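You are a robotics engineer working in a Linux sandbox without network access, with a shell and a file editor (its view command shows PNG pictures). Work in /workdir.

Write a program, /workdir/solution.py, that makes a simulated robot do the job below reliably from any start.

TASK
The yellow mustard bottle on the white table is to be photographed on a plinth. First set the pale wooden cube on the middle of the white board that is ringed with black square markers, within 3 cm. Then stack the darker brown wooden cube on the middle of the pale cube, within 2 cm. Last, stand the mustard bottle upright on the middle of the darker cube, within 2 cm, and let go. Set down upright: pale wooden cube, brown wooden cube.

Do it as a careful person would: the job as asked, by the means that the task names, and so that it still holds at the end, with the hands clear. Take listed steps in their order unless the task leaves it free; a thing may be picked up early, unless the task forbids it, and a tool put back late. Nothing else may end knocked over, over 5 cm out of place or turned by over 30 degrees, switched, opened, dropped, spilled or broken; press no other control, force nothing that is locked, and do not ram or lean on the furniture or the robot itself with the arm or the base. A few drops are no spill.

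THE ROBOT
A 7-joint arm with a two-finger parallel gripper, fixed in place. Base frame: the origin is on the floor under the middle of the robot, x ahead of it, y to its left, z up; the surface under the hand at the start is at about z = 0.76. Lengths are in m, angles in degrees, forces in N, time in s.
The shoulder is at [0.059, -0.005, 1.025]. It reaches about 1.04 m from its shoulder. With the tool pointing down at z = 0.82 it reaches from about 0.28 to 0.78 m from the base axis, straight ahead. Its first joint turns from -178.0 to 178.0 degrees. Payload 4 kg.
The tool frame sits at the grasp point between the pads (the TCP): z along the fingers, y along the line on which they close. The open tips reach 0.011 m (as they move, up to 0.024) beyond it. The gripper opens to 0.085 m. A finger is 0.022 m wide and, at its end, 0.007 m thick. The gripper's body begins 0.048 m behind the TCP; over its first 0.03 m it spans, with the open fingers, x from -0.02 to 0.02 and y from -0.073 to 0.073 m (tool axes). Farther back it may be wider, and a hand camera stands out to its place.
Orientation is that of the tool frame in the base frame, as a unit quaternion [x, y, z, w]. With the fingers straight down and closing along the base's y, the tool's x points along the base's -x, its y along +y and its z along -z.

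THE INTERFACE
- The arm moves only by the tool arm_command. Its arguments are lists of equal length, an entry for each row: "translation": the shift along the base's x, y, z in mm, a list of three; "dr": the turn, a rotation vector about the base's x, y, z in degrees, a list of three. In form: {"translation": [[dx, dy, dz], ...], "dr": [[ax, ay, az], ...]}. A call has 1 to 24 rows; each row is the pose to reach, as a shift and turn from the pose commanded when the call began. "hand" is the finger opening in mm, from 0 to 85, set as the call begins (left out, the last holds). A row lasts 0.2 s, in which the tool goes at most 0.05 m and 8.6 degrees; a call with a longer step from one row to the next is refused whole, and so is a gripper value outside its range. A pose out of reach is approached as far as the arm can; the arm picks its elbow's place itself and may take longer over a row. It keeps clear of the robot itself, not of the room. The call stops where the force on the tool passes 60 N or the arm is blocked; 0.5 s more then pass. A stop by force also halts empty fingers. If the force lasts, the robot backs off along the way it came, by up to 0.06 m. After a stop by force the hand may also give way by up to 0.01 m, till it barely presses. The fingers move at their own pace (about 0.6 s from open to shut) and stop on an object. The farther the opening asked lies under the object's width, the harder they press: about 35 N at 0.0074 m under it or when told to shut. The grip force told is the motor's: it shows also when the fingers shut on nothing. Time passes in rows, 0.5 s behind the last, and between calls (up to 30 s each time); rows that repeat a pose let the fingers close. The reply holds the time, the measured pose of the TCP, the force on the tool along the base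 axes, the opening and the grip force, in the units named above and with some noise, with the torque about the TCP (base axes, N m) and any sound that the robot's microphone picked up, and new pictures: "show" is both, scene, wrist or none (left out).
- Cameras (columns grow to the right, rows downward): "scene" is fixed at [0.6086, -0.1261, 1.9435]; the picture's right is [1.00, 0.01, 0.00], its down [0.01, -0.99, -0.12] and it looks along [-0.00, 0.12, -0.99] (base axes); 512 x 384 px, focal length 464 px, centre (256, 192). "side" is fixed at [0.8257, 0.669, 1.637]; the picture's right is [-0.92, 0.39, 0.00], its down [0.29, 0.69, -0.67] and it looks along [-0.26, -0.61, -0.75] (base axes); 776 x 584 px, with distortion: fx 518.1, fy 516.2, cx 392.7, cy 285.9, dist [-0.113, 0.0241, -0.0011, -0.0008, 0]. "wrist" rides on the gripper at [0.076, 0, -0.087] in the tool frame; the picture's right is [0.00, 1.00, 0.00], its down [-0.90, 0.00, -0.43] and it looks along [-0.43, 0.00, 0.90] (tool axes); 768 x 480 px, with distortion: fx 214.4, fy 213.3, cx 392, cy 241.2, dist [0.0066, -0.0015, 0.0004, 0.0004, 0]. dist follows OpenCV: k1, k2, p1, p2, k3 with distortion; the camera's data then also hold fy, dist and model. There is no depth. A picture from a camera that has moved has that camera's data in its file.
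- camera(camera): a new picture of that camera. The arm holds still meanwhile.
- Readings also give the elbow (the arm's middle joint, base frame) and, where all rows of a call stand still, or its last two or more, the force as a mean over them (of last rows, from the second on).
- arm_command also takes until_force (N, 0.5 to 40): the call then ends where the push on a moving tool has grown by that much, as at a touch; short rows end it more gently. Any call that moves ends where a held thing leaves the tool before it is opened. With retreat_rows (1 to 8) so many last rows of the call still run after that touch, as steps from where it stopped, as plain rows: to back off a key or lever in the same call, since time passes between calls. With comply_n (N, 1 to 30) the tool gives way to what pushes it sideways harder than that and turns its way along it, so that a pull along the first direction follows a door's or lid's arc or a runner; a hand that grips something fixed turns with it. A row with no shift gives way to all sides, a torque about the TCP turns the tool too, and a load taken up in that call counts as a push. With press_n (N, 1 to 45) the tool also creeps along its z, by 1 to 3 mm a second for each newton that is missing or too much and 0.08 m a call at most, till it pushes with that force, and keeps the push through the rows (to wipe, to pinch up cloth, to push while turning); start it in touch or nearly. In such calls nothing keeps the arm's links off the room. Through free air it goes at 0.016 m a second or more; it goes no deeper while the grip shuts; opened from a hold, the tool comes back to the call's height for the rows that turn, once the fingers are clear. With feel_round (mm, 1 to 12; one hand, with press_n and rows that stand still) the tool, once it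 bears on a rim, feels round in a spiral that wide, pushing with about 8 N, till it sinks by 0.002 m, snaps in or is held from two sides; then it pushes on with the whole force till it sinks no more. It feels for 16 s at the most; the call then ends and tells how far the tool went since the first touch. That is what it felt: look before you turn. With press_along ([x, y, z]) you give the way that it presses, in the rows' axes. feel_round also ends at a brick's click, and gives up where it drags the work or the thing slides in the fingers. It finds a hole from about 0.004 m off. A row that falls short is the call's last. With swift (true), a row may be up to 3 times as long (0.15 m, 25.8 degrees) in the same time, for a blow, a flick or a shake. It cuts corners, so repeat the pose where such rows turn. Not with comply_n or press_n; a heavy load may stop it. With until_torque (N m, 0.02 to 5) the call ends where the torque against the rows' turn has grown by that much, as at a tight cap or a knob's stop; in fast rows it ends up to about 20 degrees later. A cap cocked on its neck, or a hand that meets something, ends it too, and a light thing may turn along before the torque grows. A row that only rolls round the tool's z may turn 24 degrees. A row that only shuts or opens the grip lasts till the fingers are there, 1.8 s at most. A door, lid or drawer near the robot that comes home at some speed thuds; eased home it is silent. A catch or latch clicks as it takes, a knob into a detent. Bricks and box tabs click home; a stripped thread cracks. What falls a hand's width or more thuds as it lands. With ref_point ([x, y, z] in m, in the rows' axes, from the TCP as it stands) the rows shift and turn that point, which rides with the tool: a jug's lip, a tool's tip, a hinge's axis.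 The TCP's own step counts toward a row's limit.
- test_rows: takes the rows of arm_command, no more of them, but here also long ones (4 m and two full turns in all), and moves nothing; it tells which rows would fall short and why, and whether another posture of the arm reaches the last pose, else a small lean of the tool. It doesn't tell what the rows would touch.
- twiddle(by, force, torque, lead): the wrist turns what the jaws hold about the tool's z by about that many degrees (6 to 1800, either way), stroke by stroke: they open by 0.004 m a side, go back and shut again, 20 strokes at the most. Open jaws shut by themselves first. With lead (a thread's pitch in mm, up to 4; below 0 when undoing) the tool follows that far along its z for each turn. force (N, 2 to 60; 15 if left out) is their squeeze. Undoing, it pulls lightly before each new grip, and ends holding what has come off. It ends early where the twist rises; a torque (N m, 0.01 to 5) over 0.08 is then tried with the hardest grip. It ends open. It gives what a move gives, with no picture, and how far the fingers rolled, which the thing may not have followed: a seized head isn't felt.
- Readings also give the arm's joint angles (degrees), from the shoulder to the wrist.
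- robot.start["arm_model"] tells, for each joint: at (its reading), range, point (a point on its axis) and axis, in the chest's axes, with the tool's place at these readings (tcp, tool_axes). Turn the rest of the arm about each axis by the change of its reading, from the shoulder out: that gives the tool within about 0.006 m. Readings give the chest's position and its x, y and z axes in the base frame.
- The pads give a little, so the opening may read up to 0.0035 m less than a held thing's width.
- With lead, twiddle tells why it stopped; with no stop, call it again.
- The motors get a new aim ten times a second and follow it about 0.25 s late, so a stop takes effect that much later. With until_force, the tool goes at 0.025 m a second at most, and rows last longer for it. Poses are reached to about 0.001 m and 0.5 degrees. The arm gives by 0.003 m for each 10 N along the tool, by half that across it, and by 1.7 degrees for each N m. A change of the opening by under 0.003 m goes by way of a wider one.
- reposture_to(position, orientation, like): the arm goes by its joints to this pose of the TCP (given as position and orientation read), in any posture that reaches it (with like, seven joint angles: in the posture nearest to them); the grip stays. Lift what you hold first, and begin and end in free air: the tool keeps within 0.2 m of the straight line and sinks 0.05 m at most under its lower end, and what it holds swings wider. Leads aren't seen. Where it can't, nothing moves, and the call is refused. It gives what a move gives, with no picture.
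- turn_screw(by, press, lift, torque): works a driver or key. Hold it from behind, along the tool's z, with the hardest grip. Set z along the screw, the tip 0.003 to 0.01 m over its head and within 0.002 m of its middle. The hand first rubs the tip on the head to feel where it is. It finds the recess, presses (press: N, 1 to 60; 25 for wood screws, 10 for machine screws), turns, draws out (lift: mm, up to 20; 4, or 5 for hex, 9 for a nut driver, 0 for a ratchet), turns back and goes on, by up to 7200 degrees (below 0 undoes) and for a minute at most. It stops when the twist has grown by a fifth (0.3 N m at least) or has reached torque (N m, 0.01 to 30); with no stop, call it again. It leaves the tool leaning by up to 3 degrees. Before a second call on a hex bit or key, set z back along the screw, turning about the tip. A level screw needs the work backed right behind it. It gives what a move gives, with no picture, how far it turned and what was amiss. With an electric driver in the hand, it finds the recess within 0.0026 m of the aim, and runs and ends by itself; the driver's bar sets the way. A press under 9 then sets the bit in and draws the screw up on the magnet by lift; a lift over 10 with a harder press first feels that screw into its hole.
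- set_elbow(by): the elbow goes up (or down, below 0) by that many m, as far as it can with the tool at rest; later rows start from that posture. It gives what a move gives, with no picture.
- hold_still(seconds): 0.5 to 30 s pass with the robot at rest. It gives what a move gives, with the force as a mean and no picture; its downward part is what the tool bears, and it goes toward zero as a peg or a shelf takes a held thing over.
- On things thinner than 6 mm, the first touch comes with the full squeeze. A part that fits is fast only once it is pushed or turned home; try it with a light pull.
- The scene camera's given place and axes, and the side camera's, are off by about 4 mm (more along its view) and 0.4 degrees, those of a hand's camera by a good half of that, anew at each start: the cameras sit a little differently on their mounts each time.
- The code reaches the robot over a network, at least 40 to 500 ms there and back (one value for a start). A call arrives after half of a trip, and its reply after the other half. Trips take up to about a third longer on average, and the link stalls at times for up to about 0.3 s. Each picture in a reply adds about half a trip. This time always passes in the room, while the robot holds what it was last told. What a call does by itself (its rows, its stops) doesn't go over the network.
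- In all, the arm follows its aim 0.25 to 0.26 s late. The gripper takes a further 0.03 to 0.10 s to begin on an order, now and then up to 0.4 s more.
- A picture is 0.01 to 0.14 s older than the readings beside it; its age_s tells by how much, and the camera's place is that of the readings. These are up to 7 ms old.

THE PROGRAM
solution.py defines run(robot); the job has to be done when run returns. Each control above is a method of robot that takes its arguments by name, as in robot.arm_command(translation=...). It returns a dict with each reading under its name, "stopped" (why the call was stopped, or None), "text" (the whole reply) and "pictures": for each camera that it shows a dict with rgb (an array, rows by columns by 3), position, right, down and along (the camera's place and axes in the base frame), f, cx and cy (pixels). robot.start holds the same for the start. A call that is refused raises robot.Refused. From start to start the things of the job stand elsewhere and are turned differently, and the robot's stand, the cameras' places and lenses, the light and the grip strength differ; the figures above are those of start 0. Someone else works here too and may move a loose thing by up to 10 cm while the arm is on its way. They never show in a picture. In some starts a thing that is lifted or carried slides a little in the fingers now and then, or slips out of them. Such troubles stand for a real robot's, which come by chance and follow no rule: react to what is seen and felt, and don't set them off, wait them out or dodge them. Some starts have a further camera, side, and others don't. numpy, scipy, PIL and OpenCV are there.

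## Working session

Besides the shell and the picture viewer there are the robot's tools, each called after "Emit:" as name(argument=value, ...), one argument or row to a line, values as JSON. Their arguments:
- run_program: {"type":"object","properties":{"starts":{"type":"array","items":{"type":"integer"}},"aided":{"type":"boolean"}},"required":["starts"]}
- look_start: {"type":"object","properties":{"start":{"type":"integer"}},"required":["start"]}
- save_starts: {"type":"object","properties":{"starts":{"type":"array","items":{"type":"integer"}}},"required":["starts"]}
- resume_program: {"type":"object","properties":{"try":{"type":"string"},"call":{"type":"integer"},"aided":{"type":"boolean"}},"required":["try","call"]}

Start 0 reads:
clock: 0.0
position: [0.4168, -0.1895, 1.1246]
orientation: [0.0, 1.0, 0.0, 0.0]
contact_force: [1.1, 0.3, -0.9]
ft_torque: [-0.01, 0.03, -0.02]
opening: 0.0851
finger_force: 0.1
joint angles: [-8.1, 12.5, 26.4, 78.8, -5.5, 89.9, -146.0]
elbow: [0.15, -0.017, 1.4352]
chest position: [-0.0, 0.0, 1.0249]
chest axes: [[1.0, 0.0, 0.0], [0.0, 1.0, 0.0], [0.0, 0.0, 1.0]]
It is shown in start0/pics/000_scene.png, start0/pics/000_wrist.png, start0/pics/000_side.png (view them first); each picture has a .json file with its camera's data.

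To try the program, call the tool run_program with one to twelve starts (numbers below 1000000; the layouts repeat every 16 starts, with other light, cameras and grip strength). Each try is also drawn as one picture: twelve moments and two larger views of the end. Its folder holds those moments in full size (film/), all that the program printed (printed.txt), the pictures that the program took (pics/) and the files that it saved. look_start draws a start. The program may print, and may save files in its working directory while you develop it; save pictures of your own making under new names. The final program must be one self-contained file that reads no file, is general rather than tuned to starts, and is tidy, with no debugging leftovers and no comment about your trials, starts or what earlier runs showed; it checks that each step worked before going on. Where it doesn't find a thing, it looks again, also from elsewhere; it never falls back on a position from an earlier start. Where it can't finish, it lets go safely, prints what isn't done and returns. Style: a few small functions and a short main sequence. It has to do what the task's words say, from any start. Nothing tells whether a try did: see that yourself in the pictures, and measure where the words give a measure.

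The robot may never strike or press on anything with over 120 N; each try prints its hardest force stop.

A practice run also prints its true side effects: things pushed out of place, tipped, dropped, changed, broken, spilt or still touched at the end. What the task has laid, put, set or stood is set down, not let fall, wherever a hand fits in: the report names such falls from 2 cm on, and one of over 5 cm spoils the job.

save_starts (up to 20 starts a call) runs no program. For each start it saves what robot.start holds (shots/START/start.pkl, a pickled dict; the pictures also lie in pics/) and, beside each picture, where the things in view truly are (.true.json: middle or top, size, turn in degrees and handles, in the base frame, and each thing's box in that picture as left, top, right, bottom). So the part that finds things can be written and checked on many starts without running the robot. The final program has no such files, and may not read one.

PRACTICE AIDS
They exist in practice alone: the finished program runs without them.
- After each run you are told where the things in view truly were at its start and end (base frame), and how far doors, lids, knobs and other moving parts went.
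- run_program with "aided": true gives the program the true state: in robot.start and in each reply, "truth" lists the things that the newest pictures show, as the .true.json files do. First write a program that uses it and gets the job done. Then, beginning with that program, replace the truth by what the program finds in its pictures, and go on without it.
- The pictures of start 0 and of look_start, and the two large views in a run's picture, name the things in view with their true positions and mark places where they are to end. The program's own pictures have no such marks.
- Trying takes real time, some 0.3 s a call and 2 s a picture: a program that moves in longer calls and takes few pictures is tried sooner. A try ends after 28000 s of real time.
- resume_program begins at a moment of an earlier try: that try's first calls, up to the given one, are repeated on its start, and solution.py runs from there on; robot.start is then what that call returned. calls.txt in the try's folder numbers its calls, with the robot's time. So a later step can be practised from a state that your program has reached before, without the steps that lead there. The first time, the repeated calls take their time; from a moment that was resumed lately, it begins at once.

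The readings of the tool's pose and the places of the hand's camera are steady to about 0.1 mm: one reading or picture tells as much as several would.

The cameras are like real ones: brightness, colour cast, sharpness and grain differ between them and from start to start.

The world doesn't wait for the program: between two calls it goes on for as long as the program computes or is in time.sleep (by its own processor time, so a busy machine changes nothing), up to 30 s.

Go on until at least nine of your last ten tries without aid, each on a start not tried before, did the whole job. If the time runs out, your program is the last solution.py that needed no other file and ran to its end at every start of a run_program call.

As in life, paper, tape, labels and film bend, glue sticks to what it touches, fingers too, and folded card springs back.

```bash
cd /workdir; ls -laR . | head -50; cat start0/pics/*.json; nproc; free -g; python3 -c "import cv2, scipy, numpy; print(cv2.__version__, scipy.__version__, numpy.__version__)"; pip list 2>/dev/null
```

```text
.:
total 16
drwxr-xr-x  4 agent agent 4096 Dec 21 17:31 .
drwxr-xr-x 22 root  root  4096 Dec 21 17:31 ..
drwxr-xr-x  2 agent agent 4096 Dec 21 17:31 pics
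drwxr-xr-x  3 agent agent 4096 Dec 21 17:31 start0

./pics:
total 8
drwxr-xr-x 2 agent agent 4096 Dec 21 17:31 .
drwxr-xr-x 4 agent agent 4096 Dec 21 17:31 ..

./start0:
total 12
drwxr-xr-x 3 agent agent 4096 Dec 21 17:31 .
drwxr-xr-x 4 agent agent 4096 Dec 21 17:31 ..
drwxr-xr-x 2 agent agent 4096 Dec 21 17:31 pics

./start0/pics:
total 1196
drwxr-xr-x 2 agent agent   4096 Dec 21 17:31 .
drwxr-xr-x 3 agent agent   4096 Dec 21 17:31 ..
-rw-r--r-- 1 agent agent    198 Jan  1  1970 000_scene.json
-rw-r--r-- 1 agent agent 243197 Jan  1  1970 000_scene.png
-rw-r--r-- 1 agent agent    274 Jan  1  1970 000_side.json
-rw-r--r-- 1 agent agent 535153 Jan  1  1970 000_side.png
-rw-r--r-- 1 agent agent    272 Jan  1  1970 000_wrist.json
-rw-r--r-- 1 agent agent 418410 Jan  1  1970 000_wrist.png
{"position": [0.6086, -0.1261, 1.9435], "right": [0.9999, 0.0139, 0.0], "down": [0.0138, -0.9921, -0.1244], "along": [-0.0017, 0.1244, -0.9922], "f": 463.9, "cx": 256.0, "cy": 192.0, "age_s": 0.078}{"position": [0.8257, 0.669, 1.637], "right": [-0.9202, 0.3914, 0.0], "down": [0.2917, 0.686, -0.6666], "along": [-0.2609, -0.6134, -0.7454], "f": 518.1, "cx": 392.7, "cy": 285.9, "fy": 516.2, "dist": [-0.113, 0.0241, -0.0011, -0.0008, 0], "model": "radial", "age_s": 0.074}{"position": [0.3407, -0.1894, 1.2112], "right": [-0.0004, 1.0, -0.0], "down": [0.9022, 0.0004, 0.4313], "along": [0.4313, 0.0001, -0.9022], "f": 214.4, "cx": 392.0, "cy": 241.2, "fy": 213.3, "dist": [0.0066, -0.0015, 0.0004, 0.0004, 0], "model": "radial", "age_s": 0.037}2
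               total        used        free      shared  buff/cache   available
Mem:               3           0           3           0           0           3
Swap:              0           0           0
4.12.0 1.16.1 2.3.5
```

View /workdir/start0/pics/000_scene.png

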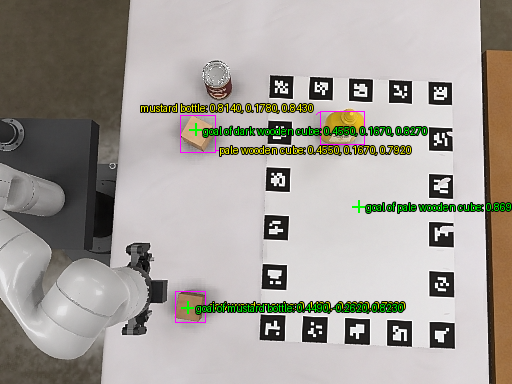

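View /workdir/start0/pics/000_wrist.png

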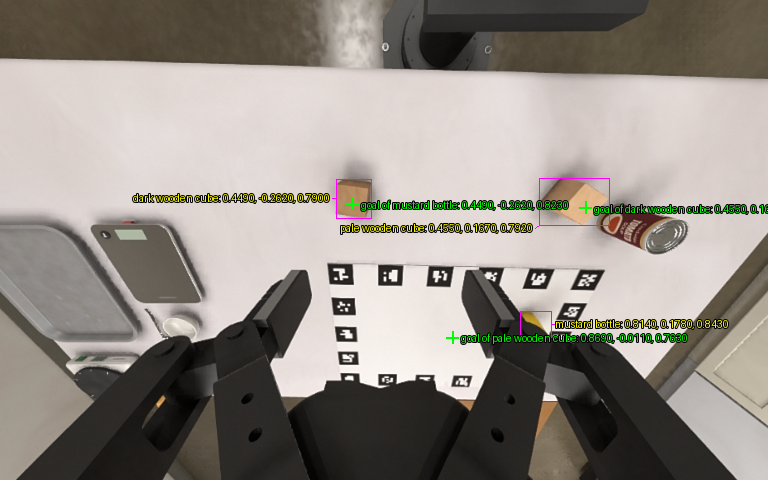

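View /workdir/start0/pics/000_side.png

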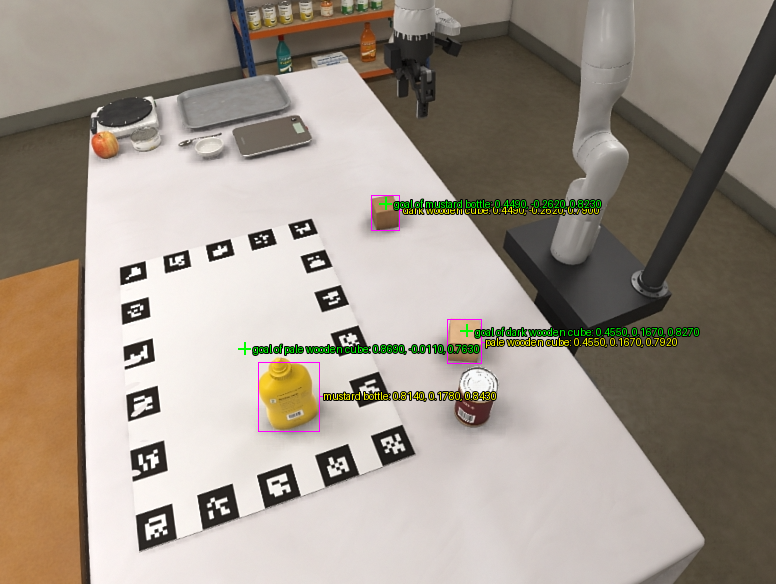

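Emit:
save_starts(
  starts=[0,1,2,3,4,5,6,7,8,9,10,11,12,13,14,15],
)

```text
shots/0: start.pkl, pics/000_scene.true.json, pics/000_wrist.true.json, pics/000_side.true.json
shots/1: start.pkl, pics/000_scene.true.json, pics/000_wrist.true.json, pics/000_side.true.json
shots/2: start.pkl, pics/000_scene.true.json, pics/000_wrist.true.json, pics/000_side.true.json
shots/3: start.pkl, pics/000_scene.true.json, pics/000_wrist.true.json, pics/000_side.true.json
shots/4: start.pkl, pics/000_scene.true.json, pics/000_wrist.true.json, pics/000_side.true.json
shots/5: start.pkl, pics/000_scene.true.json, pics/000_wrist.true.json, pics/000_side.true.json
shots/6: start.pkl, pics/000_scene.true.json, pics/000_wrist.true.json, pics/000_side.true.json
shots/7: start.pkl, pics/000_scene.true.json, pics/000_wrist.true.json, pics/000_side.true.json
shots/8: start.pkl, pics/000_scene.true.json, pics/000_wrist.true.json, pics/000_side.true.json
shots/9: start.pkl, pics/000_scene.true.json, pics/000_wrist.true.json, pics/000_side.true.json
shots/10: start.pkl, pics/000_scene.true.json, pics/000_wrist.true.json, pics/000_side.true.json
shots/11: start.pkl, pics/000_scene.true.json, pics/000_wrist.true.json, pics/000_side.true.json
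shots/12: start.pkl, pics/000_scene.true.json, pics/000_wrist.true.json, pics/000_side.true.json
shots/13: start.pkl, pics/000_scene.true.json, pics/000_wrist.true.json, pics/000_side.true.json
shots/14: start.pkl, pics/000_scene.true.json, pics/000_wrist.true.json, pics/000_side.true.json
shots/15: start.pkl, pics/000_scene.true.json, pics/000_wrist.true.json, pics/000_side.true.json
```

```bash
cd /workdir; ls shots/0 shots/0/pics; cat shots/0/pics/*.true.json; python3 -c "
import pickle
s=pickle.load(open('shots/0/start.pkl','rb'))
for k,v in s.items():
    if k=='pictures':
        for c,p in v.items(): print(c,{a:(b if a!='rgb' else b.shape) for a,b in p.items()})
    else: print(k,repr(v))
"
python3 -c "
import cv2,numpy as np
for cam in ['scene','side','wrist']:
  ims=[cv2.resize(cv2.imread(f'shots/{i}/pics/000_{cam}.png'),(512,384 if cam!='wrist' else 320)) for i in range(16)]
  for i,im in enumerate(ims): cv2.putText(im,str(i),(5,25),0,0.8,(0,0,255),2)
  cv2.imwrite(f'/tmp/m_{cam}.png',np.vstack([np.hstack(ims[4*r:4*r+4]) for r in range(4)]))
"
```

```text
shots/0:
pics
start.pkl

shots/0/pics:
000_scene.json
000_scene.png
000_scene.true.json
000_side.json
000_side.png
000_side.true.json
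000_wrist.json
000_wrist.png
000_wrist.true.json
{"time_s": 0.0, "things": [{"name": "pale wooden cube", "centre": [0.455, 0.167, 0.792], "size": [0.06, 0.06, 0.064], "yaw": -118.0, "tilt": 0, "foot_top_z": [0.76, 0.824], "box": [180, 115, 215, 152]}, {"name": "marker board", "top": [0.869, -0.011, 0.763], "size": [0.32, 0.52], "yaw": -2.0}, {"name": "dark wooden cube", "centre": [0.449, -0.262, 0.79], "size": [0.058, 0.058, 0.06], "yaw": -98.0, "tilt": 0, "foot_top_z": [0.76, 0.82], "box": [175, 291, 205, 322]}, {"name": "mustard bottle", "centre": [0.814, 0.178, 0.843], "size": [0.091, 0.055, 0.16], "yaw": 0.0, "tilt": 0, "foot_top_z": [0.763, 0.923], "box": [320, 111, 364, 144]}]}{"time_s": 0.0, "things": [{"name": "pale wooden cube", "centre": [0.455, 0.167, 0.792], "size": [0.06, 0.06, 0.064], "yaw": -118.0, "tilt": 0, "foot_top_z": [0.76, 0.824], "box": [447, 319, 481, 363]}, {"name": "marker board", "top": [0.869, -0.011, 0.763], "size": [0.32, 0.52], "yaw": -2.0}, {"name": "dark wooden cube", "centre": [0.449, -0.262, 0.79], "size": [0.058, 0.058, 0.06], "yaw": -98.0, "tilt": 0, "foot_top_z": [0.76, 0.82], "box": [371, 195, 399, 230]}, {"name": "mustard bottle", "centre": [0.814, 0.178, 0.843], "size": [0.091, 0.055, 0.16], "yaw": 0.0, "tilt": 0, "foot_top_z": [0.763, 0.923], "box": [258, 362, 319, 431]}]}{"time_s": 0.0, "things": [{"name": "pale wooden cube", "centre": [0.455, 0.167, 0.792], "size": [0.06, 0.06, 0.064], "yaw": -118.0, "tilt": 0, "foot_top_z": [0.76, 0.824], "box": [539, 178, 609, 225]}, {"name": "marker board", "top": [0.869, -0.011, 0.763], "size": [0.32, 0.52], "yaw": -2.0}, {"name": "dark wooden cube", "centre": [0.449, -0.262, 0.79], "size": [0.058, 0.058, 0.06], "yaw": -98.0, "tilt": 0, "foot_top_z": [0.76, 0.82], "box": [336, 179, 371, 218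]}, {"name": "mustard bottle", "centre": [0.814, 0.178, 0.843], "size": [0.091, 0.055, 0.16], "yaw": 0.0, "tilt": 0, "foot_top_z": [0.763, 0.923], "box": [520, 311, 551, 337]}]}stopped None
text 'clock: 0.0\nposition: [0.4168, -0.1895, 1.1246]\norientation: [0.0, 1.0, 0.0, 0.0]\ncontact_force: [1.1, 0.3, -0.9]\nft_torque: [-0.01, 0.03, -0.02]\nopening: 0.0851\nfinger_force: 0.1\njoint angles: [-8.1, 12.5, 26.4, 78.8, -5.5, 89.9, -146.0]\nelbow: [0.15, -0.017, 1.4352]\nchest position: [-0.0, 0.0, 1.0249]\nchest axes: [[1.0, 0.0, 0.0], [0.0, 1.0, 0.0], [0.0, 0.0, 1.0]]'
clock 0.0
position [0.4168, -0.1895, 1.1246]
orientation [0.0, 1.0, 0.0, 0.0]
contact_force [1.1, 0.3, -0.9]
ft_torque [-0.01, 0.03, -0.02]
opening 0.0851
finger_force 0.1
joint angles [-8.1, 12.5, 26.4, 78.8, -5.5, 89.9, -146.0]
elbow [0.15, -0.017, 1.4352]
chest position [-0.0, 0.0, 1.0249]
chest axes [[1.0, 0.0, 0.0], [0.0, 1.0, 0.0], [0.0, 0.0, 1.0]]
scene {'position': array([ 0.6086, -0.1261,  1.9435]), 'right': array([0.9999, 0.0139, 0.    ]), 'down': array([ 0.0138, -0.9921, -0.1244]), 'along': array([-0.0017,  0.1244, -0.9922]), 'f': 463.9, 'cx': 256.0, 'cy': 192.0, 'age_s': 0.078, 'rgb': (384, 512, 3)}
wrist {'position': array([ 0.3407, -0.1894,  1.2112]), 'right': array([-4.e-04,  1.e+00, -0.e+00]), 'down': array([9.022e-01, 4.000e-04, 4.313e-01]), 'along': array([ 4.313e-01,  1.000e-04, -9.022e-01]), 'f': 214.4, 'cx': 392.0, 'cy': 241.2, 'fy': 213.3, 'dist': array([ 0.0066, -0.0015,  0.0004,  0.0004,  0.    ]), 'model': 'radial', 'age_s': 0.037, 'rgb': (480, 768, 3)}
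side {'position': array([0.8257, 0.669 , 1.637 ]), 'right': array([-0.9202,  0.3914,  0.    ]), 'down': array([ 0.2917,  0.686 , -0.6666]), 'along': array([-0.2609, -0.6134, -0.7454]), 'f': 518.1, 'cx': 392.7, 'cy': 285.9, 'fy': 516.2, 'dist': array([-0.113 ,  0.0241, -0.0011, -0.0008,  0.    ]), 'model': 'radial', 'age_s': 0.074, 'rgb': (584, 776, 3)}
arm_model {'at': [-8.13, 12.54, 26.37, 78.78, -5.53, 89.95, -146.05], 'range': [[-175.0, 175.0], [-126.0, 126.0], [-175.0, 175.0], [2.0, 145.0], [-175.0, 175.0], [-117.0, 117.0], [-175.0, 175.0]], 'point': [[0.06, 0.0, -0.1284], [0.0592, -0.0053, 0.0], [0.1035, -0.0181, 0.2054], [0.1523, -0.0193, 0.4101], [0.3287, -0.1305, 0.4093], [0.4167, -0.1895, 0.4092], [0.4168, -0.1893, 0.2418]], 'axis': [[0.0, 0.0, 1.0], [0.1415, 0.9899, 0.0], [-0.2149, 0.0307, -0.9762], [0.5559, 0.8256, -0.0964], [-0.8294, 0.5586, 0.0009], [0.5586, 0.8294, 0.0], [0.0, 0.0, 1.0]], 'slides': [False, False, False, False, False, False, False], 'tcp': [0.4168, -0.1893, 0.0997], 'tool_axes': [[-1.0, 0.0001, 0.0], [0.0001, 1.0, 0.0], [0.0, 0.0, -1.0]]}
```

View /tmp/m_scene.png

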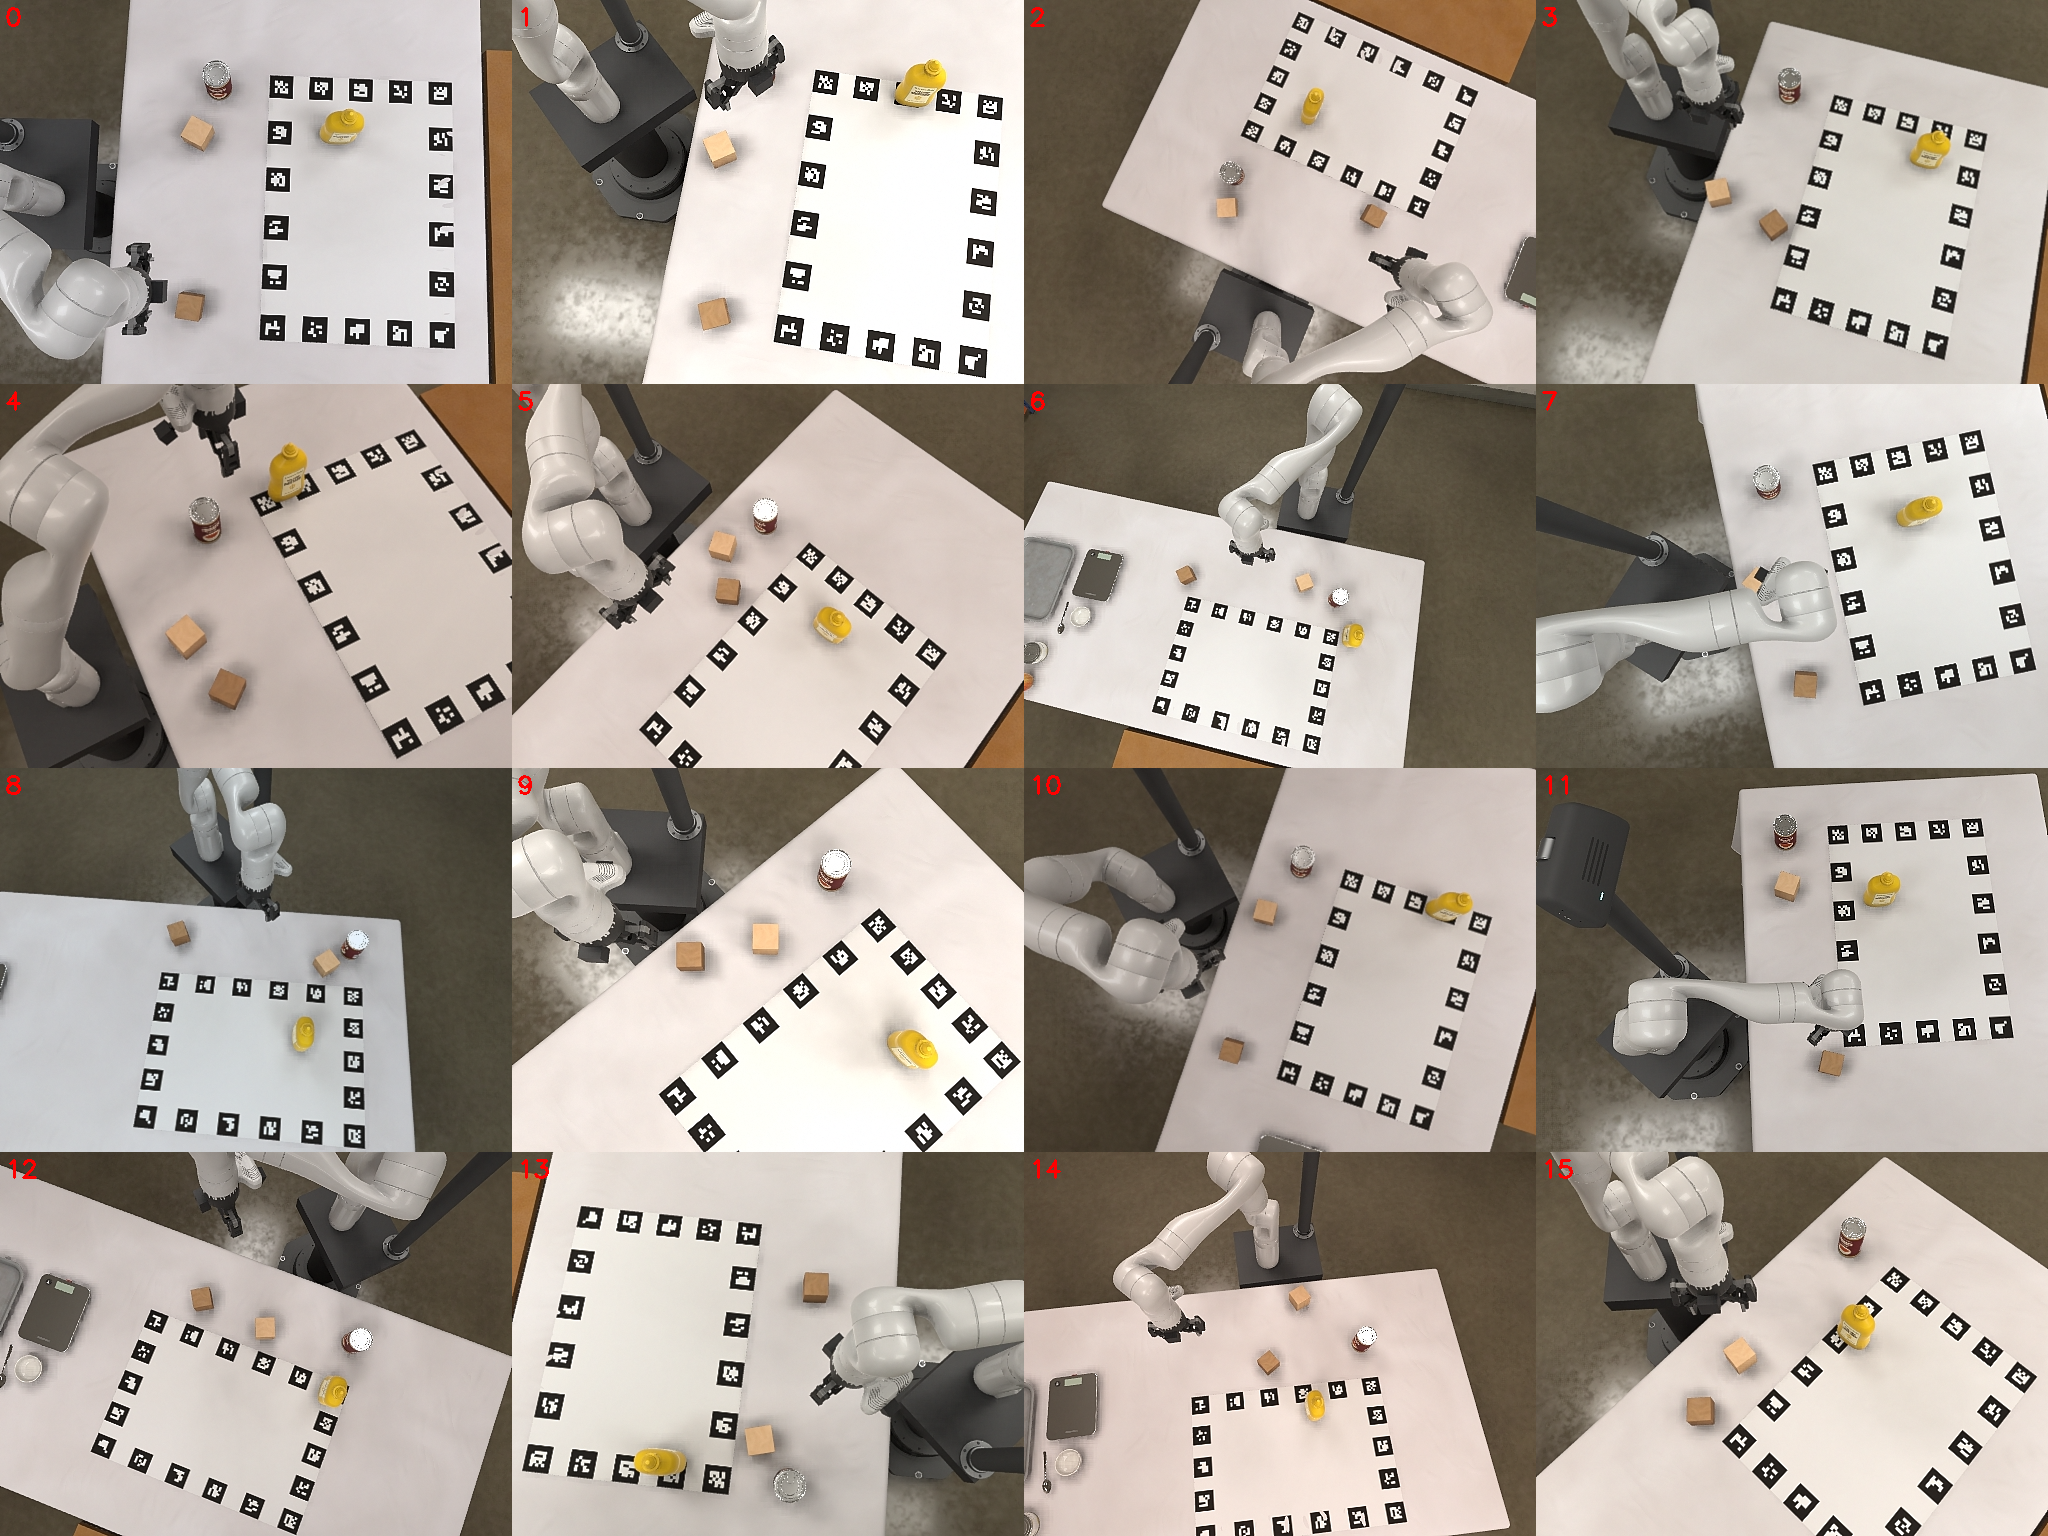

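View /tmp/m_wrist.png

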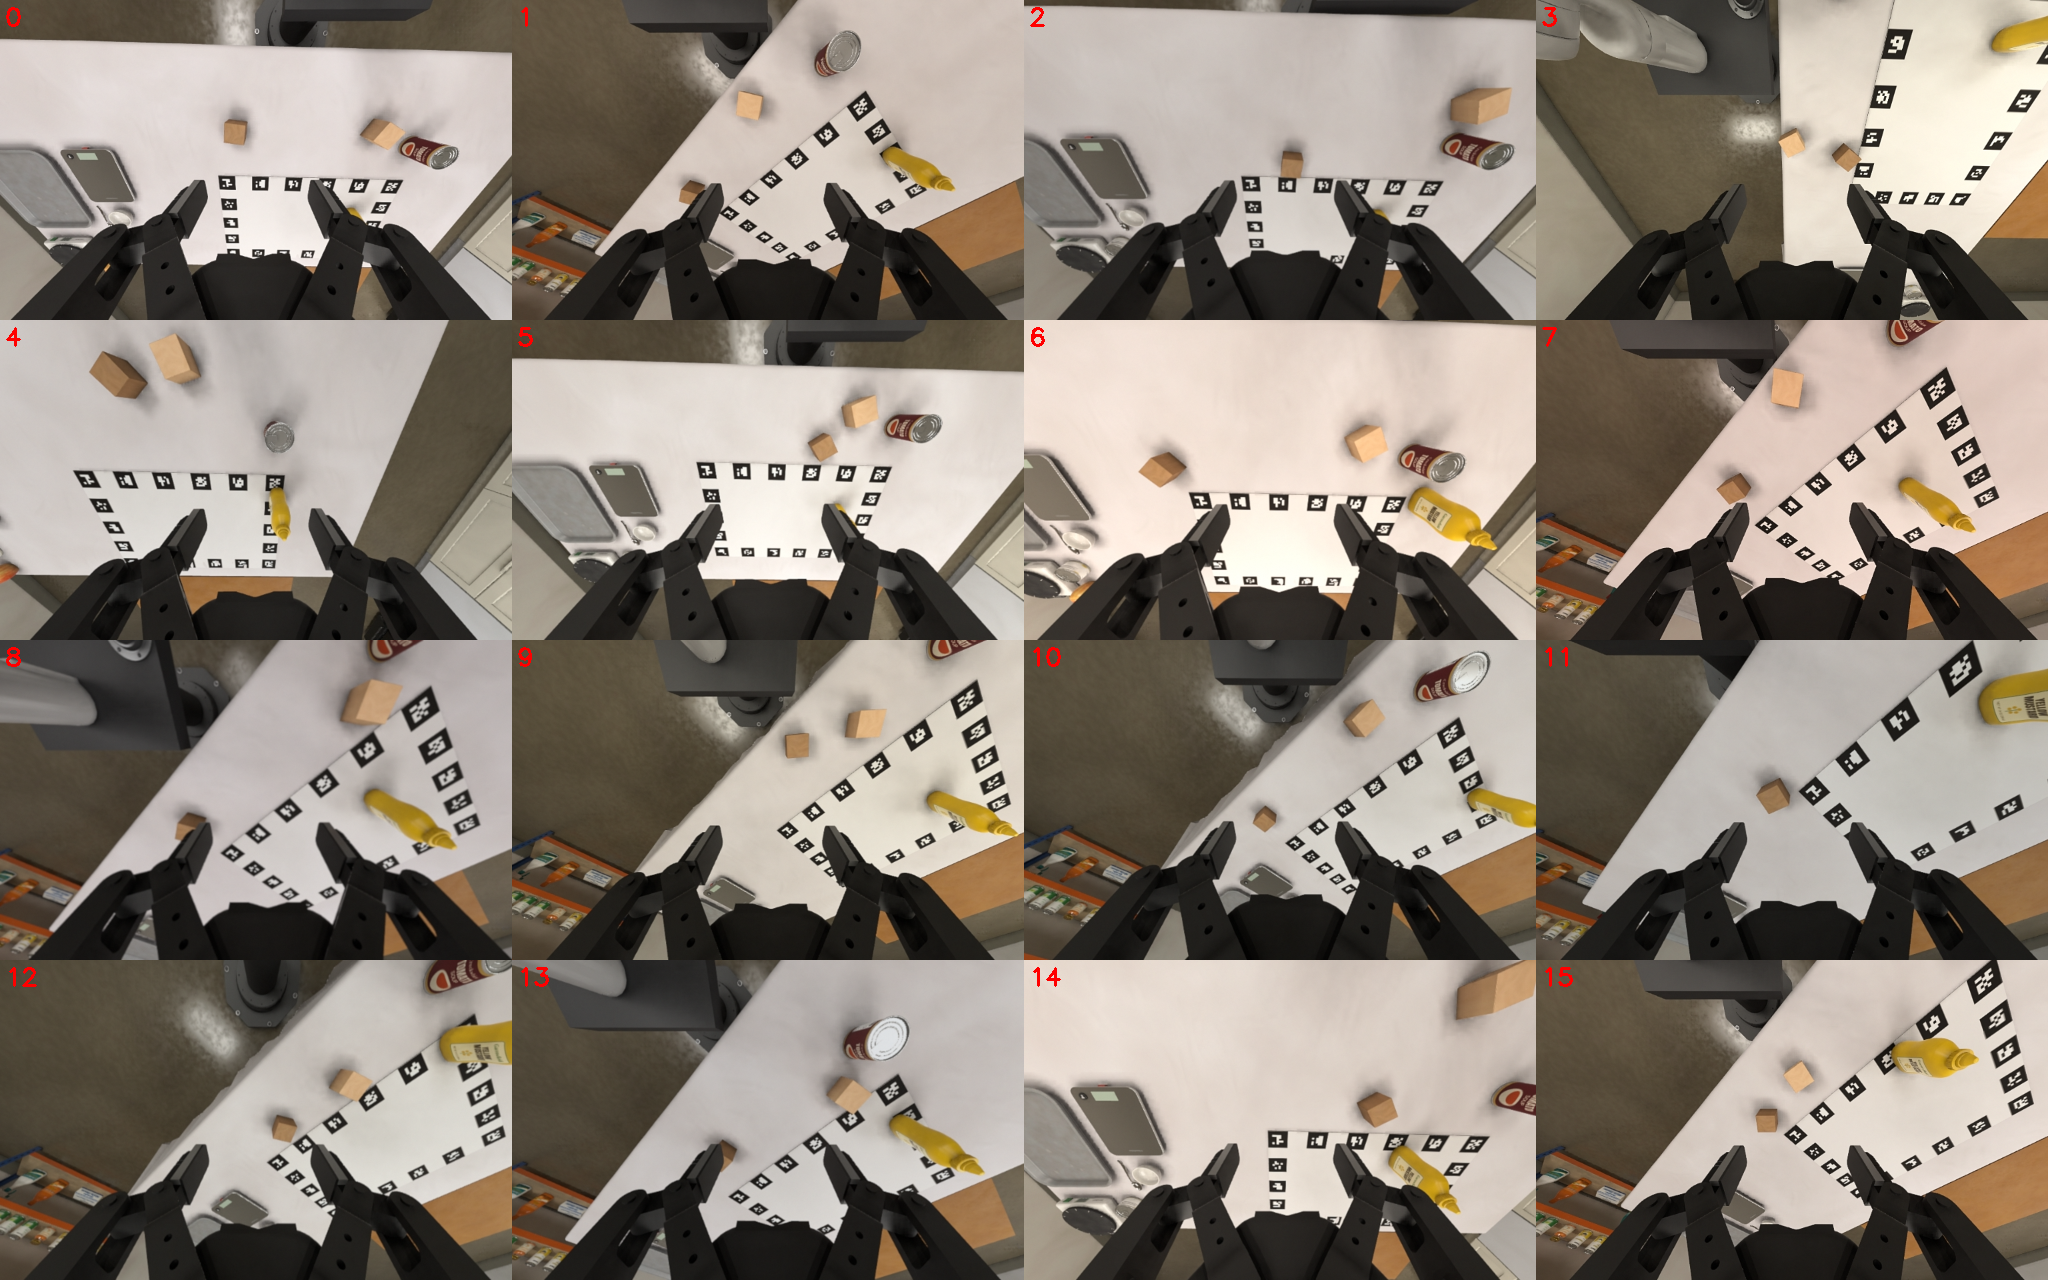

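```bash
cd /workdir; python3 -c "
import pickle,json,glob,numpy as np
for i in range(16):
    s=pickle.load(open(f'shots/{i}/start.pkl','rb'))
    th={}
    for f in glob.glob(f'shots/{i}/pics/*.true.json'):
        for t in json.load(open(f))['things']: th[t['name']]=t
    print(i,s['position'],s['orientation'],s['joint angles'],'chest',s['chest position'], 'sh',s['arm_model']['point'][0])
    for n in sorted(th):
        t=th[n]; c=t.get('centre',t.get('top')); print('     ',n[:6],c,t['size'],t['yaw'],t.get('foot_top_z'),'r=%.3f'%np.hypot(c[0]-.06,c[1]))
    print('     ',{c:(p['rgb'].shape[:2],p['f'],p['position'].round(2).tolist()) for c,p in s['pictures'].items()})
"
```

```text
0 [0.4168, -0.1895, 1.1246] [0.0, 1.0, 0.0, 0.0] [-8.1, 12.5, 26.4, 78.8, -5.5, 89.9, -146.0] chest [-0.0, 0.0, 1.0249] sh [0.06, 0.0, -0.1284]
      dark w [0.449, -0.262, 0.79] [0.058, 0.058, 0.06] -98.0 [0.76, 0.82] r=0.469
      marker [0.869, -0.011, 0.763] [0.32, 0.52] -2.0 None r=0.809
      mustar [0.814, 0.178, 0.843] [0.091, 0.055, 0.16] 0.0 [0.763, 0.923] r=0.775
      pale w [0.455, 0.167, 0.792] [0.06, 0.06, 0.064] -118.0 [0.76, 0.824] r=0.429
      {'scene': ((384, 512), 463.9, [0.61, -0.13, 1.94]), 'wrist': ((480, 768), 214.4, [0.34, -0.19, 1.21]), 'side': ((584, 776), 518.1, [0.83, 0.67, 1.64])}
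1 [0.3981, 0.2301, 1.1309] [0.0, 1.0, 0.0, 0.0] [25.4, 13.5, -11.7, 75.7, 2.7, 91.1, 143.2] chest [-0.0001, 0.0001, 1.0247] sh [0.06, 0.0, -0.1284]
      dark w [0.656, -0.069, 0.79] [0.058, 0.058, 0.06] 67.0 [0.76, 0.82] r=0.600
      marker [0.728, 0.411, 0.763] [0.32, 0.52] 43.0 None r=0.784
      mustar [0.527, 0.641, 0.843] [0.091, 0.055, 0.16] 45.0 [0.763, 0.923] r=0.793
      pale w [0.354, 0.167, 0.792] [0.06, 0.06, 0.064] 167.0 [0.76, 0.824] r=0.338
      soup c [0.25, 0.373, 0.811] [0.067, 0.067, 0.102] 45.0 [0.76, 0.862] r=0.419
      {'scene': ((384, 512), 487.4, [0.7, 0.04, 1.91]), 'wrist': ((480, 768), 214.4, [0.32, 0.23, 1.22]), 'side': ((584, 776), 719.8, [0.93, -0.54, 1.97])}
2 [0.4158, -0.1968, 1.0809] [0.0, 1.0, 0.0, 0.0] [-1.7, 14.1, 36.0, 86.0, -8.3, 82.6, -142.0] chest [0.0001, -0.0, 1.0247] sh [0.06, 0.0, -0.1284]
      dark w [0.535, -0.179, 0.79] [0.058, 0.058, 0.06] 84.0 [0.76, 0.82] r=0.508
      marker [0.845, -0.011, 0.763] [0.32, 0.52] -2.0 None r=0.785
      mustar [0.782, 0.147, 0.843] [0.091, 0.055, 0.16] 0.0 [0.763, 0.923] r=0.737
      pale w [0.372, 0.274, 0.792] [0.06, 0.06, 0.064] -64.0 [0.76, 0.824] r=0.415
      {'scene': ((384, 512), 347.6, [0.43, 0.11, 1.94]), 'wrist': ((480, 768), 214.4, [0.34, -0.2, 1.17]), 'side': ((584, 776), 719.8, [0.15, 0.81, 1.96])}
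3 [0.2342, 0.2943, 1.1404] [0.0, 1.0, 0.0, 0.0] [57.5, 3.8, -1.9, 85.2, 0.1, 90.9, 120.7] chest [-0.0, 0.0001, 1.0249] sh [0.06, 0.0, -0.1284]
      dark w [0.351, 0.456, 0.79] [0.058, 0.058, 0.06] 142.0 [0.76, 0.82] r=0.541
      marker [0.237, 0.755, 0.763] [0.32, 0.52] 88.0 None r=0.775
      mustar [0.036, 0.835, 0.843] [0.091, 0.055, 0.16] 90.0 [0.763, 0.923] r=0.835
      pale w [0.299, 0.279, 0.792] [0.06, 0.06, 0.064] 118.0 [0.76, 0.824] r=0.367
      {'scene': ((384, 512), 527.5, [0.71, 0.6, 2.21]), 'wrist': ((480, 768), 214.4, [0.16, 0.29, 1.23]), 'side': ((584, 776), 719.8, [0.72, 0.16, 1.77])}
4 [0.4905, 0.1543, 1.1141] [0.0, 1.0, 0.0, 0.0] [-6.0, 25.0, -43.1, 68.6, 16.8, 92.4, 146.4] chest [-0.0001, 0.0001, 1.0248] sh [0.06, 0.0, -0.1284]
      dark w [0.339, -0.167, 0.79] [0.058, 0.058, 0.06] 128.0 [0.76, 0.82] r=0.325
      marker [0.83, -0.111, 0.763] [0.32, 0.52] -2.0 None r=0.778
      mustar [0.688, 0.213, 0.843] [0.091, 0.055, 0.16] 0.0 [0.763, 0.923] r=0.663
      nozzle [0.688, 0.213, 0.932] [0.037, 0.037, 0.034] 0.0 [0.914, 0.949] r=0.663
      pale w [0.31, -0.027, 0.792] [0.06, 0.06, 0.064] 16.0 [0.76, 0.824] r=0.251
      soup c [0.466, 0.2, 0.811] [0.067, 0.067, 0.102] 0.0 [0.76, 0.862] r=0.453
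      {'scene': ((384, 512), 527.5, [0.29, -0.38, 1.88]), 'wrist': ((480, 768), 214.4, [0.41, 0.15, 1.2]), 'side': ((584, 776), 685.9, [0.19, -0.86, 1.48])}
5 [0.4275, -0.1691, 1.1504] [0.0, 1.0, 0.0, 0.0] [-4.0, 12.8, 28.2, 73.8, -6.0, 94.7, -148.9] chest [0.0001, 0.0001, 1.0247] sh [0.06, 0.0, -0.1284]
      dark w [0.448, -0.016, 0.79] [0.058, 0.058, 0.06] -57.0 [0.76, 0.82] r=0.388
      marker [0.755, -0.099, 0.763] [0.32, 0.52] -2.0 None r=0.702
      mustar [0.721, 0.082, 0.843] [0.091, 0.055, 0.16] 0.0 [0.763, 0.923] r=0.666
      nozzle [0.721, 0.082, 0.932] [0.037, 0.037, 0.034] 0.0 [0.914, 0.949] r=0.666
      pale w [0.351, 0.072, 0.792] [0.06, 0.06, 0.064] -156.0 [0.76, 0.824] r=0.300
      {'scene': ((384, 512), 426.4, [0.72, -0.17, 1.91]), 'wrist': ((480, 768), 214.4, [0.35, -0.17, 1.24]), 'side': ((584, 776), 678.2, [0.93, -0.74, 1.57])}
6 [0.4348, -0.15, 1.0664] [0.0, 1.0, 0.0, 0.0] [9.4, 14.7, 41.2, 88.8, -9.7, 80.1, -147.4] chest [0.0001, -0.0, 1.0248] sh [0.06, 0.0, -0.1284]
      dark w [0.497, -0.467, 0.79] [0.058, 0.058, 0.06] -141.0 [0.76, 0.82] r=0.640
      marker [0.834, -0.111, 0.763] [0.32, 0.52] -2.0 None r=0.782
      mustar [0.612, 0.277, 0.84] [0.091, 0.055, 0.16] 0.0 [0.76, 0.92] r=0.618
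      pale w [0.429, 0.048, 0.792] [0.06, 0.06, 0.064] 32.0 [0.76, 0.824] r=0.372
      soup c [0.47, 0.2, 0.811] [0.067, 0.067, 0.102] 0.0 [0.76, 0.862] r=0.456
      {'scene': ((384, 512), 266.4, [0.68, -0.01, 1.92]), 'wrist': ((480, 768), 214.4, [0.36, -0.15, 1.15]), 'side': ((584, 776), 647.5, [0.48, -0.91, 1.48])}
7 [0.3702, 0.2728, 1.0823] [0.0, 1.0, 0.0, 0.0] [33.4, 14.4, -10.3, 83.3, 2.6, 82.5, 136.2] chest [-0.0001, -0.0001, 1.0247] sh [0.06, 0.0, -0.1284]
      dark w [0.5, 0.085, 0.79] [0.058, 0.058, 0.06] 117.0 [0.76, 0.82] r=0.448
      marker [0.61, 0.528, 0.763] [0.32, 0.52] 43.0 None r=0.762
      mustar [0.515, 0.631, 0.843] [0.091, 0.055, 0.16] 45.0 [0.763, 0.923] r=0.778
      nozzle [0.515, 0.631, 0.932] [0.037, 0.037, 0.034] 45.0 [0.914, 0.949] r=0.778
      pale w [0.25, 0.25, 0.792] [0.06, 0.06, 0.064] -100.0 [0.76, 0.824] r=0.314
      soup c [0.132, 0.491, 0.811] [0.067, 0.067, 0.102] 45.0 [0.76, 0.862] r=0.496
      {'scene': ((384, 512), 430.3, [0.36, 0.28, 1.95]), 'wrist': ((480, 768), 214.4, [0.29, 0.27, 1.17]), 'side': ((584, 776), 719.8, [0.89, -0.34, 1.52])}
8 [0.1943, 0.4283, 1.0512] [0.0, 1.0, 0.0, 0.0] [72.2, 19.5, -0.3, 81.6, 0.1, 78.9, 107.5] chest [0.0, -0.0002, 1.0247] sh [0.06, 0.0, -0.1284]
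      dark w [0.373, 0.222, 0.79] [0.058, 0.058, 0.06] -21.0 [0.76, 0.82] r=0.384
      marker [0.443, 0.696, 0.763] [0.32, 0.52] 43.0 None r=0.794
      mustar [0.301, 0.754, 0.843] [0.091, 0.055, 0.16] 45.0 [0.763, 0.923] r=0.792
      nozzle [0.301, 0.754, 0.932] [0.037, 0.037, 0.034] 45.0 [0.914, 0.949] r=0.792
      pale w [0.073, 0.639, 0.792] [0.06, 0.06, 0.064] 171.0 [0.76, 0.824] r=0.639
      soup c [-0.036, 0.658, 0.811] [0.067, 0.067, 0.102] 45.0 [0.76, 0.862] r=0.665
      {'scene': ((384, 512), 348.5, [0.5, 0.77, 1.9]), 'wrist': ((480, 768), 214.4, [0.12, 0.43, 1.14]), 'side': ((584, 776), 606.1, [1.08, 0.71, 1.56])}
9 [0.3412, 0.158, 1.1346] [0.0, 1.0, 0.0, 0.0] [17.2, 1.5, -12.2, 88.7, 0.3, 89.8, 150.5] chest [-0.0001, 0.0001, 1.0249] sh [0.06, 0.0, -0.1284]
      dark w [0.297, 0.222, 0.79] [0.058, 0.058, 0.06] -175.0 [0.76, 0.82] r=0.325
      marker [0.554, 0.584, 0.763] [0.32, 0.52] 43.0 None r=0.765
      mustar [0.483, 0.728, 0.843] [0.091, 0.055, 0.16] 45.0 [0.763, 0.923] r=0.842
      pale w [0.246, 0.395, 0.792] [0.06, 0.06, 0.064] -88.0 [0.76, 0.824] r=0.437
      {'scene': ((384, 512), 500.8, [0.52, 0.42, 1.94]), 'wrist': ((480, 768), 214.4, [0.27, 0.16, 1.22]), 'side': ((584, 776), 639.8, [-0.47, 0.3, 1.48])}
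10 [0.3714, 0.0601, 1.1481] [0.0, 1.0, 0.0, 0.0] [-56.2, 25.8, -102.0, 85.9, 25.6, 98.9, 137.2] chest [-0.0001, -0.0, 1.0247] sh [0.06, 0.0, -0.1284]
      dark w [0.582, -0.012, 0.79] [0.058, 0.058, 0.06] -44.0 [0.76, 0.82] r=0.522
      marker [0.664, 0.474, 0.763] [0.32, 0.52] 43.0 None r=0.768
      mustar [0.51, 0.75, 0.843] [0.091, 0.055, 0.16] 45.0 [0.763, 0.923] r=0.875
      pale w [0.265, 0.269, 0.792] [0.06, 0.06, 0.064] -133.0 [0.76, 0.824] r=0.338
      {'scene': ((384, 512), 381.7, [0.48, 0.2, 1.94]), 'wrist': ((480, 768), 214.4, [0.3, 0.06, 1.24]), 'side': ((584, 776), 719.8, [-0.28, 0.99, 1.81])}
11 [0.3973, 0.3125, 1.0413] [0.0, 1.0, 0.0, 0.0] [38.0, 21.6, -7.0, 80.7, 2.6, 77.9, 135.0] chest [0.0002, 0.0, 1.0249] sh [0.06, 0.0, -0.1284]
      dark w [0.47, 0.254, 0.79] [0.058, 0.058, 0.06] -153.0 [0.76, 0.82] r=0.482
      marker [0.41, 0.728, 0.763] [0.32, 0.52] 43.0 None r=0.808
      mustar [0.269, 0.725, 0.843] [0.091, 0.055, 0.16] 45.0 [0.763, 0.923] r=0.755
      nozzle [0.269, 0.725, 0.932] [0.037, 0.037, 0.034] 45.0 [0.914, 0.949] r=0.755
      pale w [0.043, 0.569, 0.792] [0.06, 0.06, 0.064] -160.0 [0.76, 0.824] r=0.569
      {'scene': ((384, 512), 527.5, [0.42, 0.15, 2.27]), 'wrist': ((480, 768), 214.4, [0.32, 0.31, 1.13]), 'side': ((584, 776), 616.2, [-0.42, 0.74, 1.61])}
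12 [0.4599, -0.0055, 1.1055] [0.0, 1.0, 0.0, 0.0] [53.3, 34.3, 97.2, 83.8, -34.5, 99.1, -140.8] chest [-0.0001, -0.0001, 1.0249] sh [0.06, 0.0, -0.1284]
      dark w [0.602, 0.067, 0.79] [0.058, 0.058, 0.06] 75.0 [0.76, 0.82] r=0.546
      marker [0.707, 0.431, 0.763] [0.32, 0.52] 43.0 None r=0.777
      mustar [0.367, 0.496, 0.843] [0.091, 0.055, 0.16] 45.0 [0.763, 0.923] r=0.583
      pale w [0.464, 0.236, 0.792] [0.06, 0.06, 0.064] 66.0 [0.76, 0.824] r=0.468
      {'scene': ((384, 512), 354.0, [0.56, 0.37, 1.89]), 'wrist': ((480, 768), 214.4, [0.38, -0.01, 1.19]), 'side': ((584, 776), 490.0, [0.5, 0.96, 1.62])}
13 [0.2923, 0.3547, 1.0583] [0.0, 1.0, 0.001, -0.001] [55.1, 16.0, -1.9, 85.3, 0.4, 78.6, 123.0] chest [0.0, 0.0001, 1.0248] sh [0.06, 0.0, -0.1284]
      dark w [0.506, 0.194, 0.79] [0.058, 0.058, 0.06] -133.0 [0.76, 0.82] r=0.486
      marker [0.675, 0.588, 0.763] [0.32, 0.52] 43.0 None r=0.851
      mustar [0.416, 0.733, 0.843] [0.091, 0.055, 0.16] 45.0 [0.763, 0.923] r=0.815
      nozzle [0.416, 0.733, 0.932] [0.037, 0.037, 0.034] 45.0 [0.914, 0.949] r=0.815
      pale w [0.311, 0.537, 0.792] [0.06, 0.06, 0.064] 58.0 [0.76, 0.824] r=0.593
      soup c [0.197, 0.55, 0.811] [0.067, 0.067, 0.102] 45.0 [0.76, 0.862] r=0.567
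      {'scene': ((384, 512), 472.9, [0.28, 0.55, 1.89]), 'wrist': ((480, 768), 214.4, [0.22, 0.35, 1.15]), 'side': ((584, 776), 662.8, [0.81, -0.04, 1.74])}
14 [0.4605, -0.2899, 1.0496] [0.0, 1.0, 0.0, 0.0] [-19.2, 26.9, 28.1, 73.1, -12.4, 83.0, -133.8] chest [0.0001, -0.0001, 1.0248] sh [0.06, 0.0, -0.1284]
      dark w [0.516, -0.054, 0.79] [0.058, 0.058, 0.06] -147.0 [0.76, 0.82] r=0.459
      marker [0.847, -0.011, 0.763] [0.32, 0.52] -2.0 None r=0.787
      mustar [0.694, 0.081, 0.843] [0.091, 0.055, 0.16] 0.0 [0.763, 0.923] r=0.639
      pale w [0.278, 0.097, 0.792] [0.06, 0.06, 0.064] 115.0 [0.76, 0.824] r=0.239
      {'scene': ((384, 512), 336.0, [0.81, -0.05, 1.97]), 'wrist': ((480, 768), 214.4, [0.38, -0.29, 1.14]), 'side': ((584, 776), 713.5, [0.32, 1.08, 1.8])}
15 [0.3816, 0.2563, 1.1296] [0.0, 1.0, 0.0, 0.0] [36.2, 13.4, -2.9, 75.7, 0.7, 90.8, 141.0] chest [-0.0, -0.0001, 1.0247] sh [0.06, 0.0, -0.1284]
      dark w [0.505, 0.16, 0.79] [0.058, 0.058, 0.06] 180.0 [0.76, 0.82] r=0.473
      marker [0.518, 0.62, 0.763] [0.32, 0.52] 43.0 None r=0.771
      mustar [0.318, 0.561, 0.843] [0.091, 0.055, 0.16] 45.0 [0.763, 0.923] r=0.617
      nozzle [0.318, 0.561, 0.932] [0.037, 0.037, 0.034] 45.0 [0.914, 0.949] r=0.617
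      pale w [0.366, 0.261, 0.792] [0.06, 0.06, 0.064] -145.0 [0.76, 0.824] r=0.402
      {'scene': ((384, 512), 444.7, [0.74, 0.37, 1.88]), 'wrist': ((480, 768), 214.4, [0.31, 0.26, 1.22]), 'side': ((584, 776), 717.0, [-0.01, 1.52, 1.62])}
```

```bash
cd /workdir; python3 -c "
import cv2,numpy as np
ims=[cv2.imread(f'shots/{i}/pics/000_side.png') for i in (3,4,8,9,11,14)]
cv2.imwrite('/tmp/a.png',cv2.resize(np.vstack([np.hstack(ims[:3]),np.hstack(ims[3:])]),None,fx=.85,fy=.85,interpolation=cv2.INTER_AREA))
"
```

```text
(no output)
```

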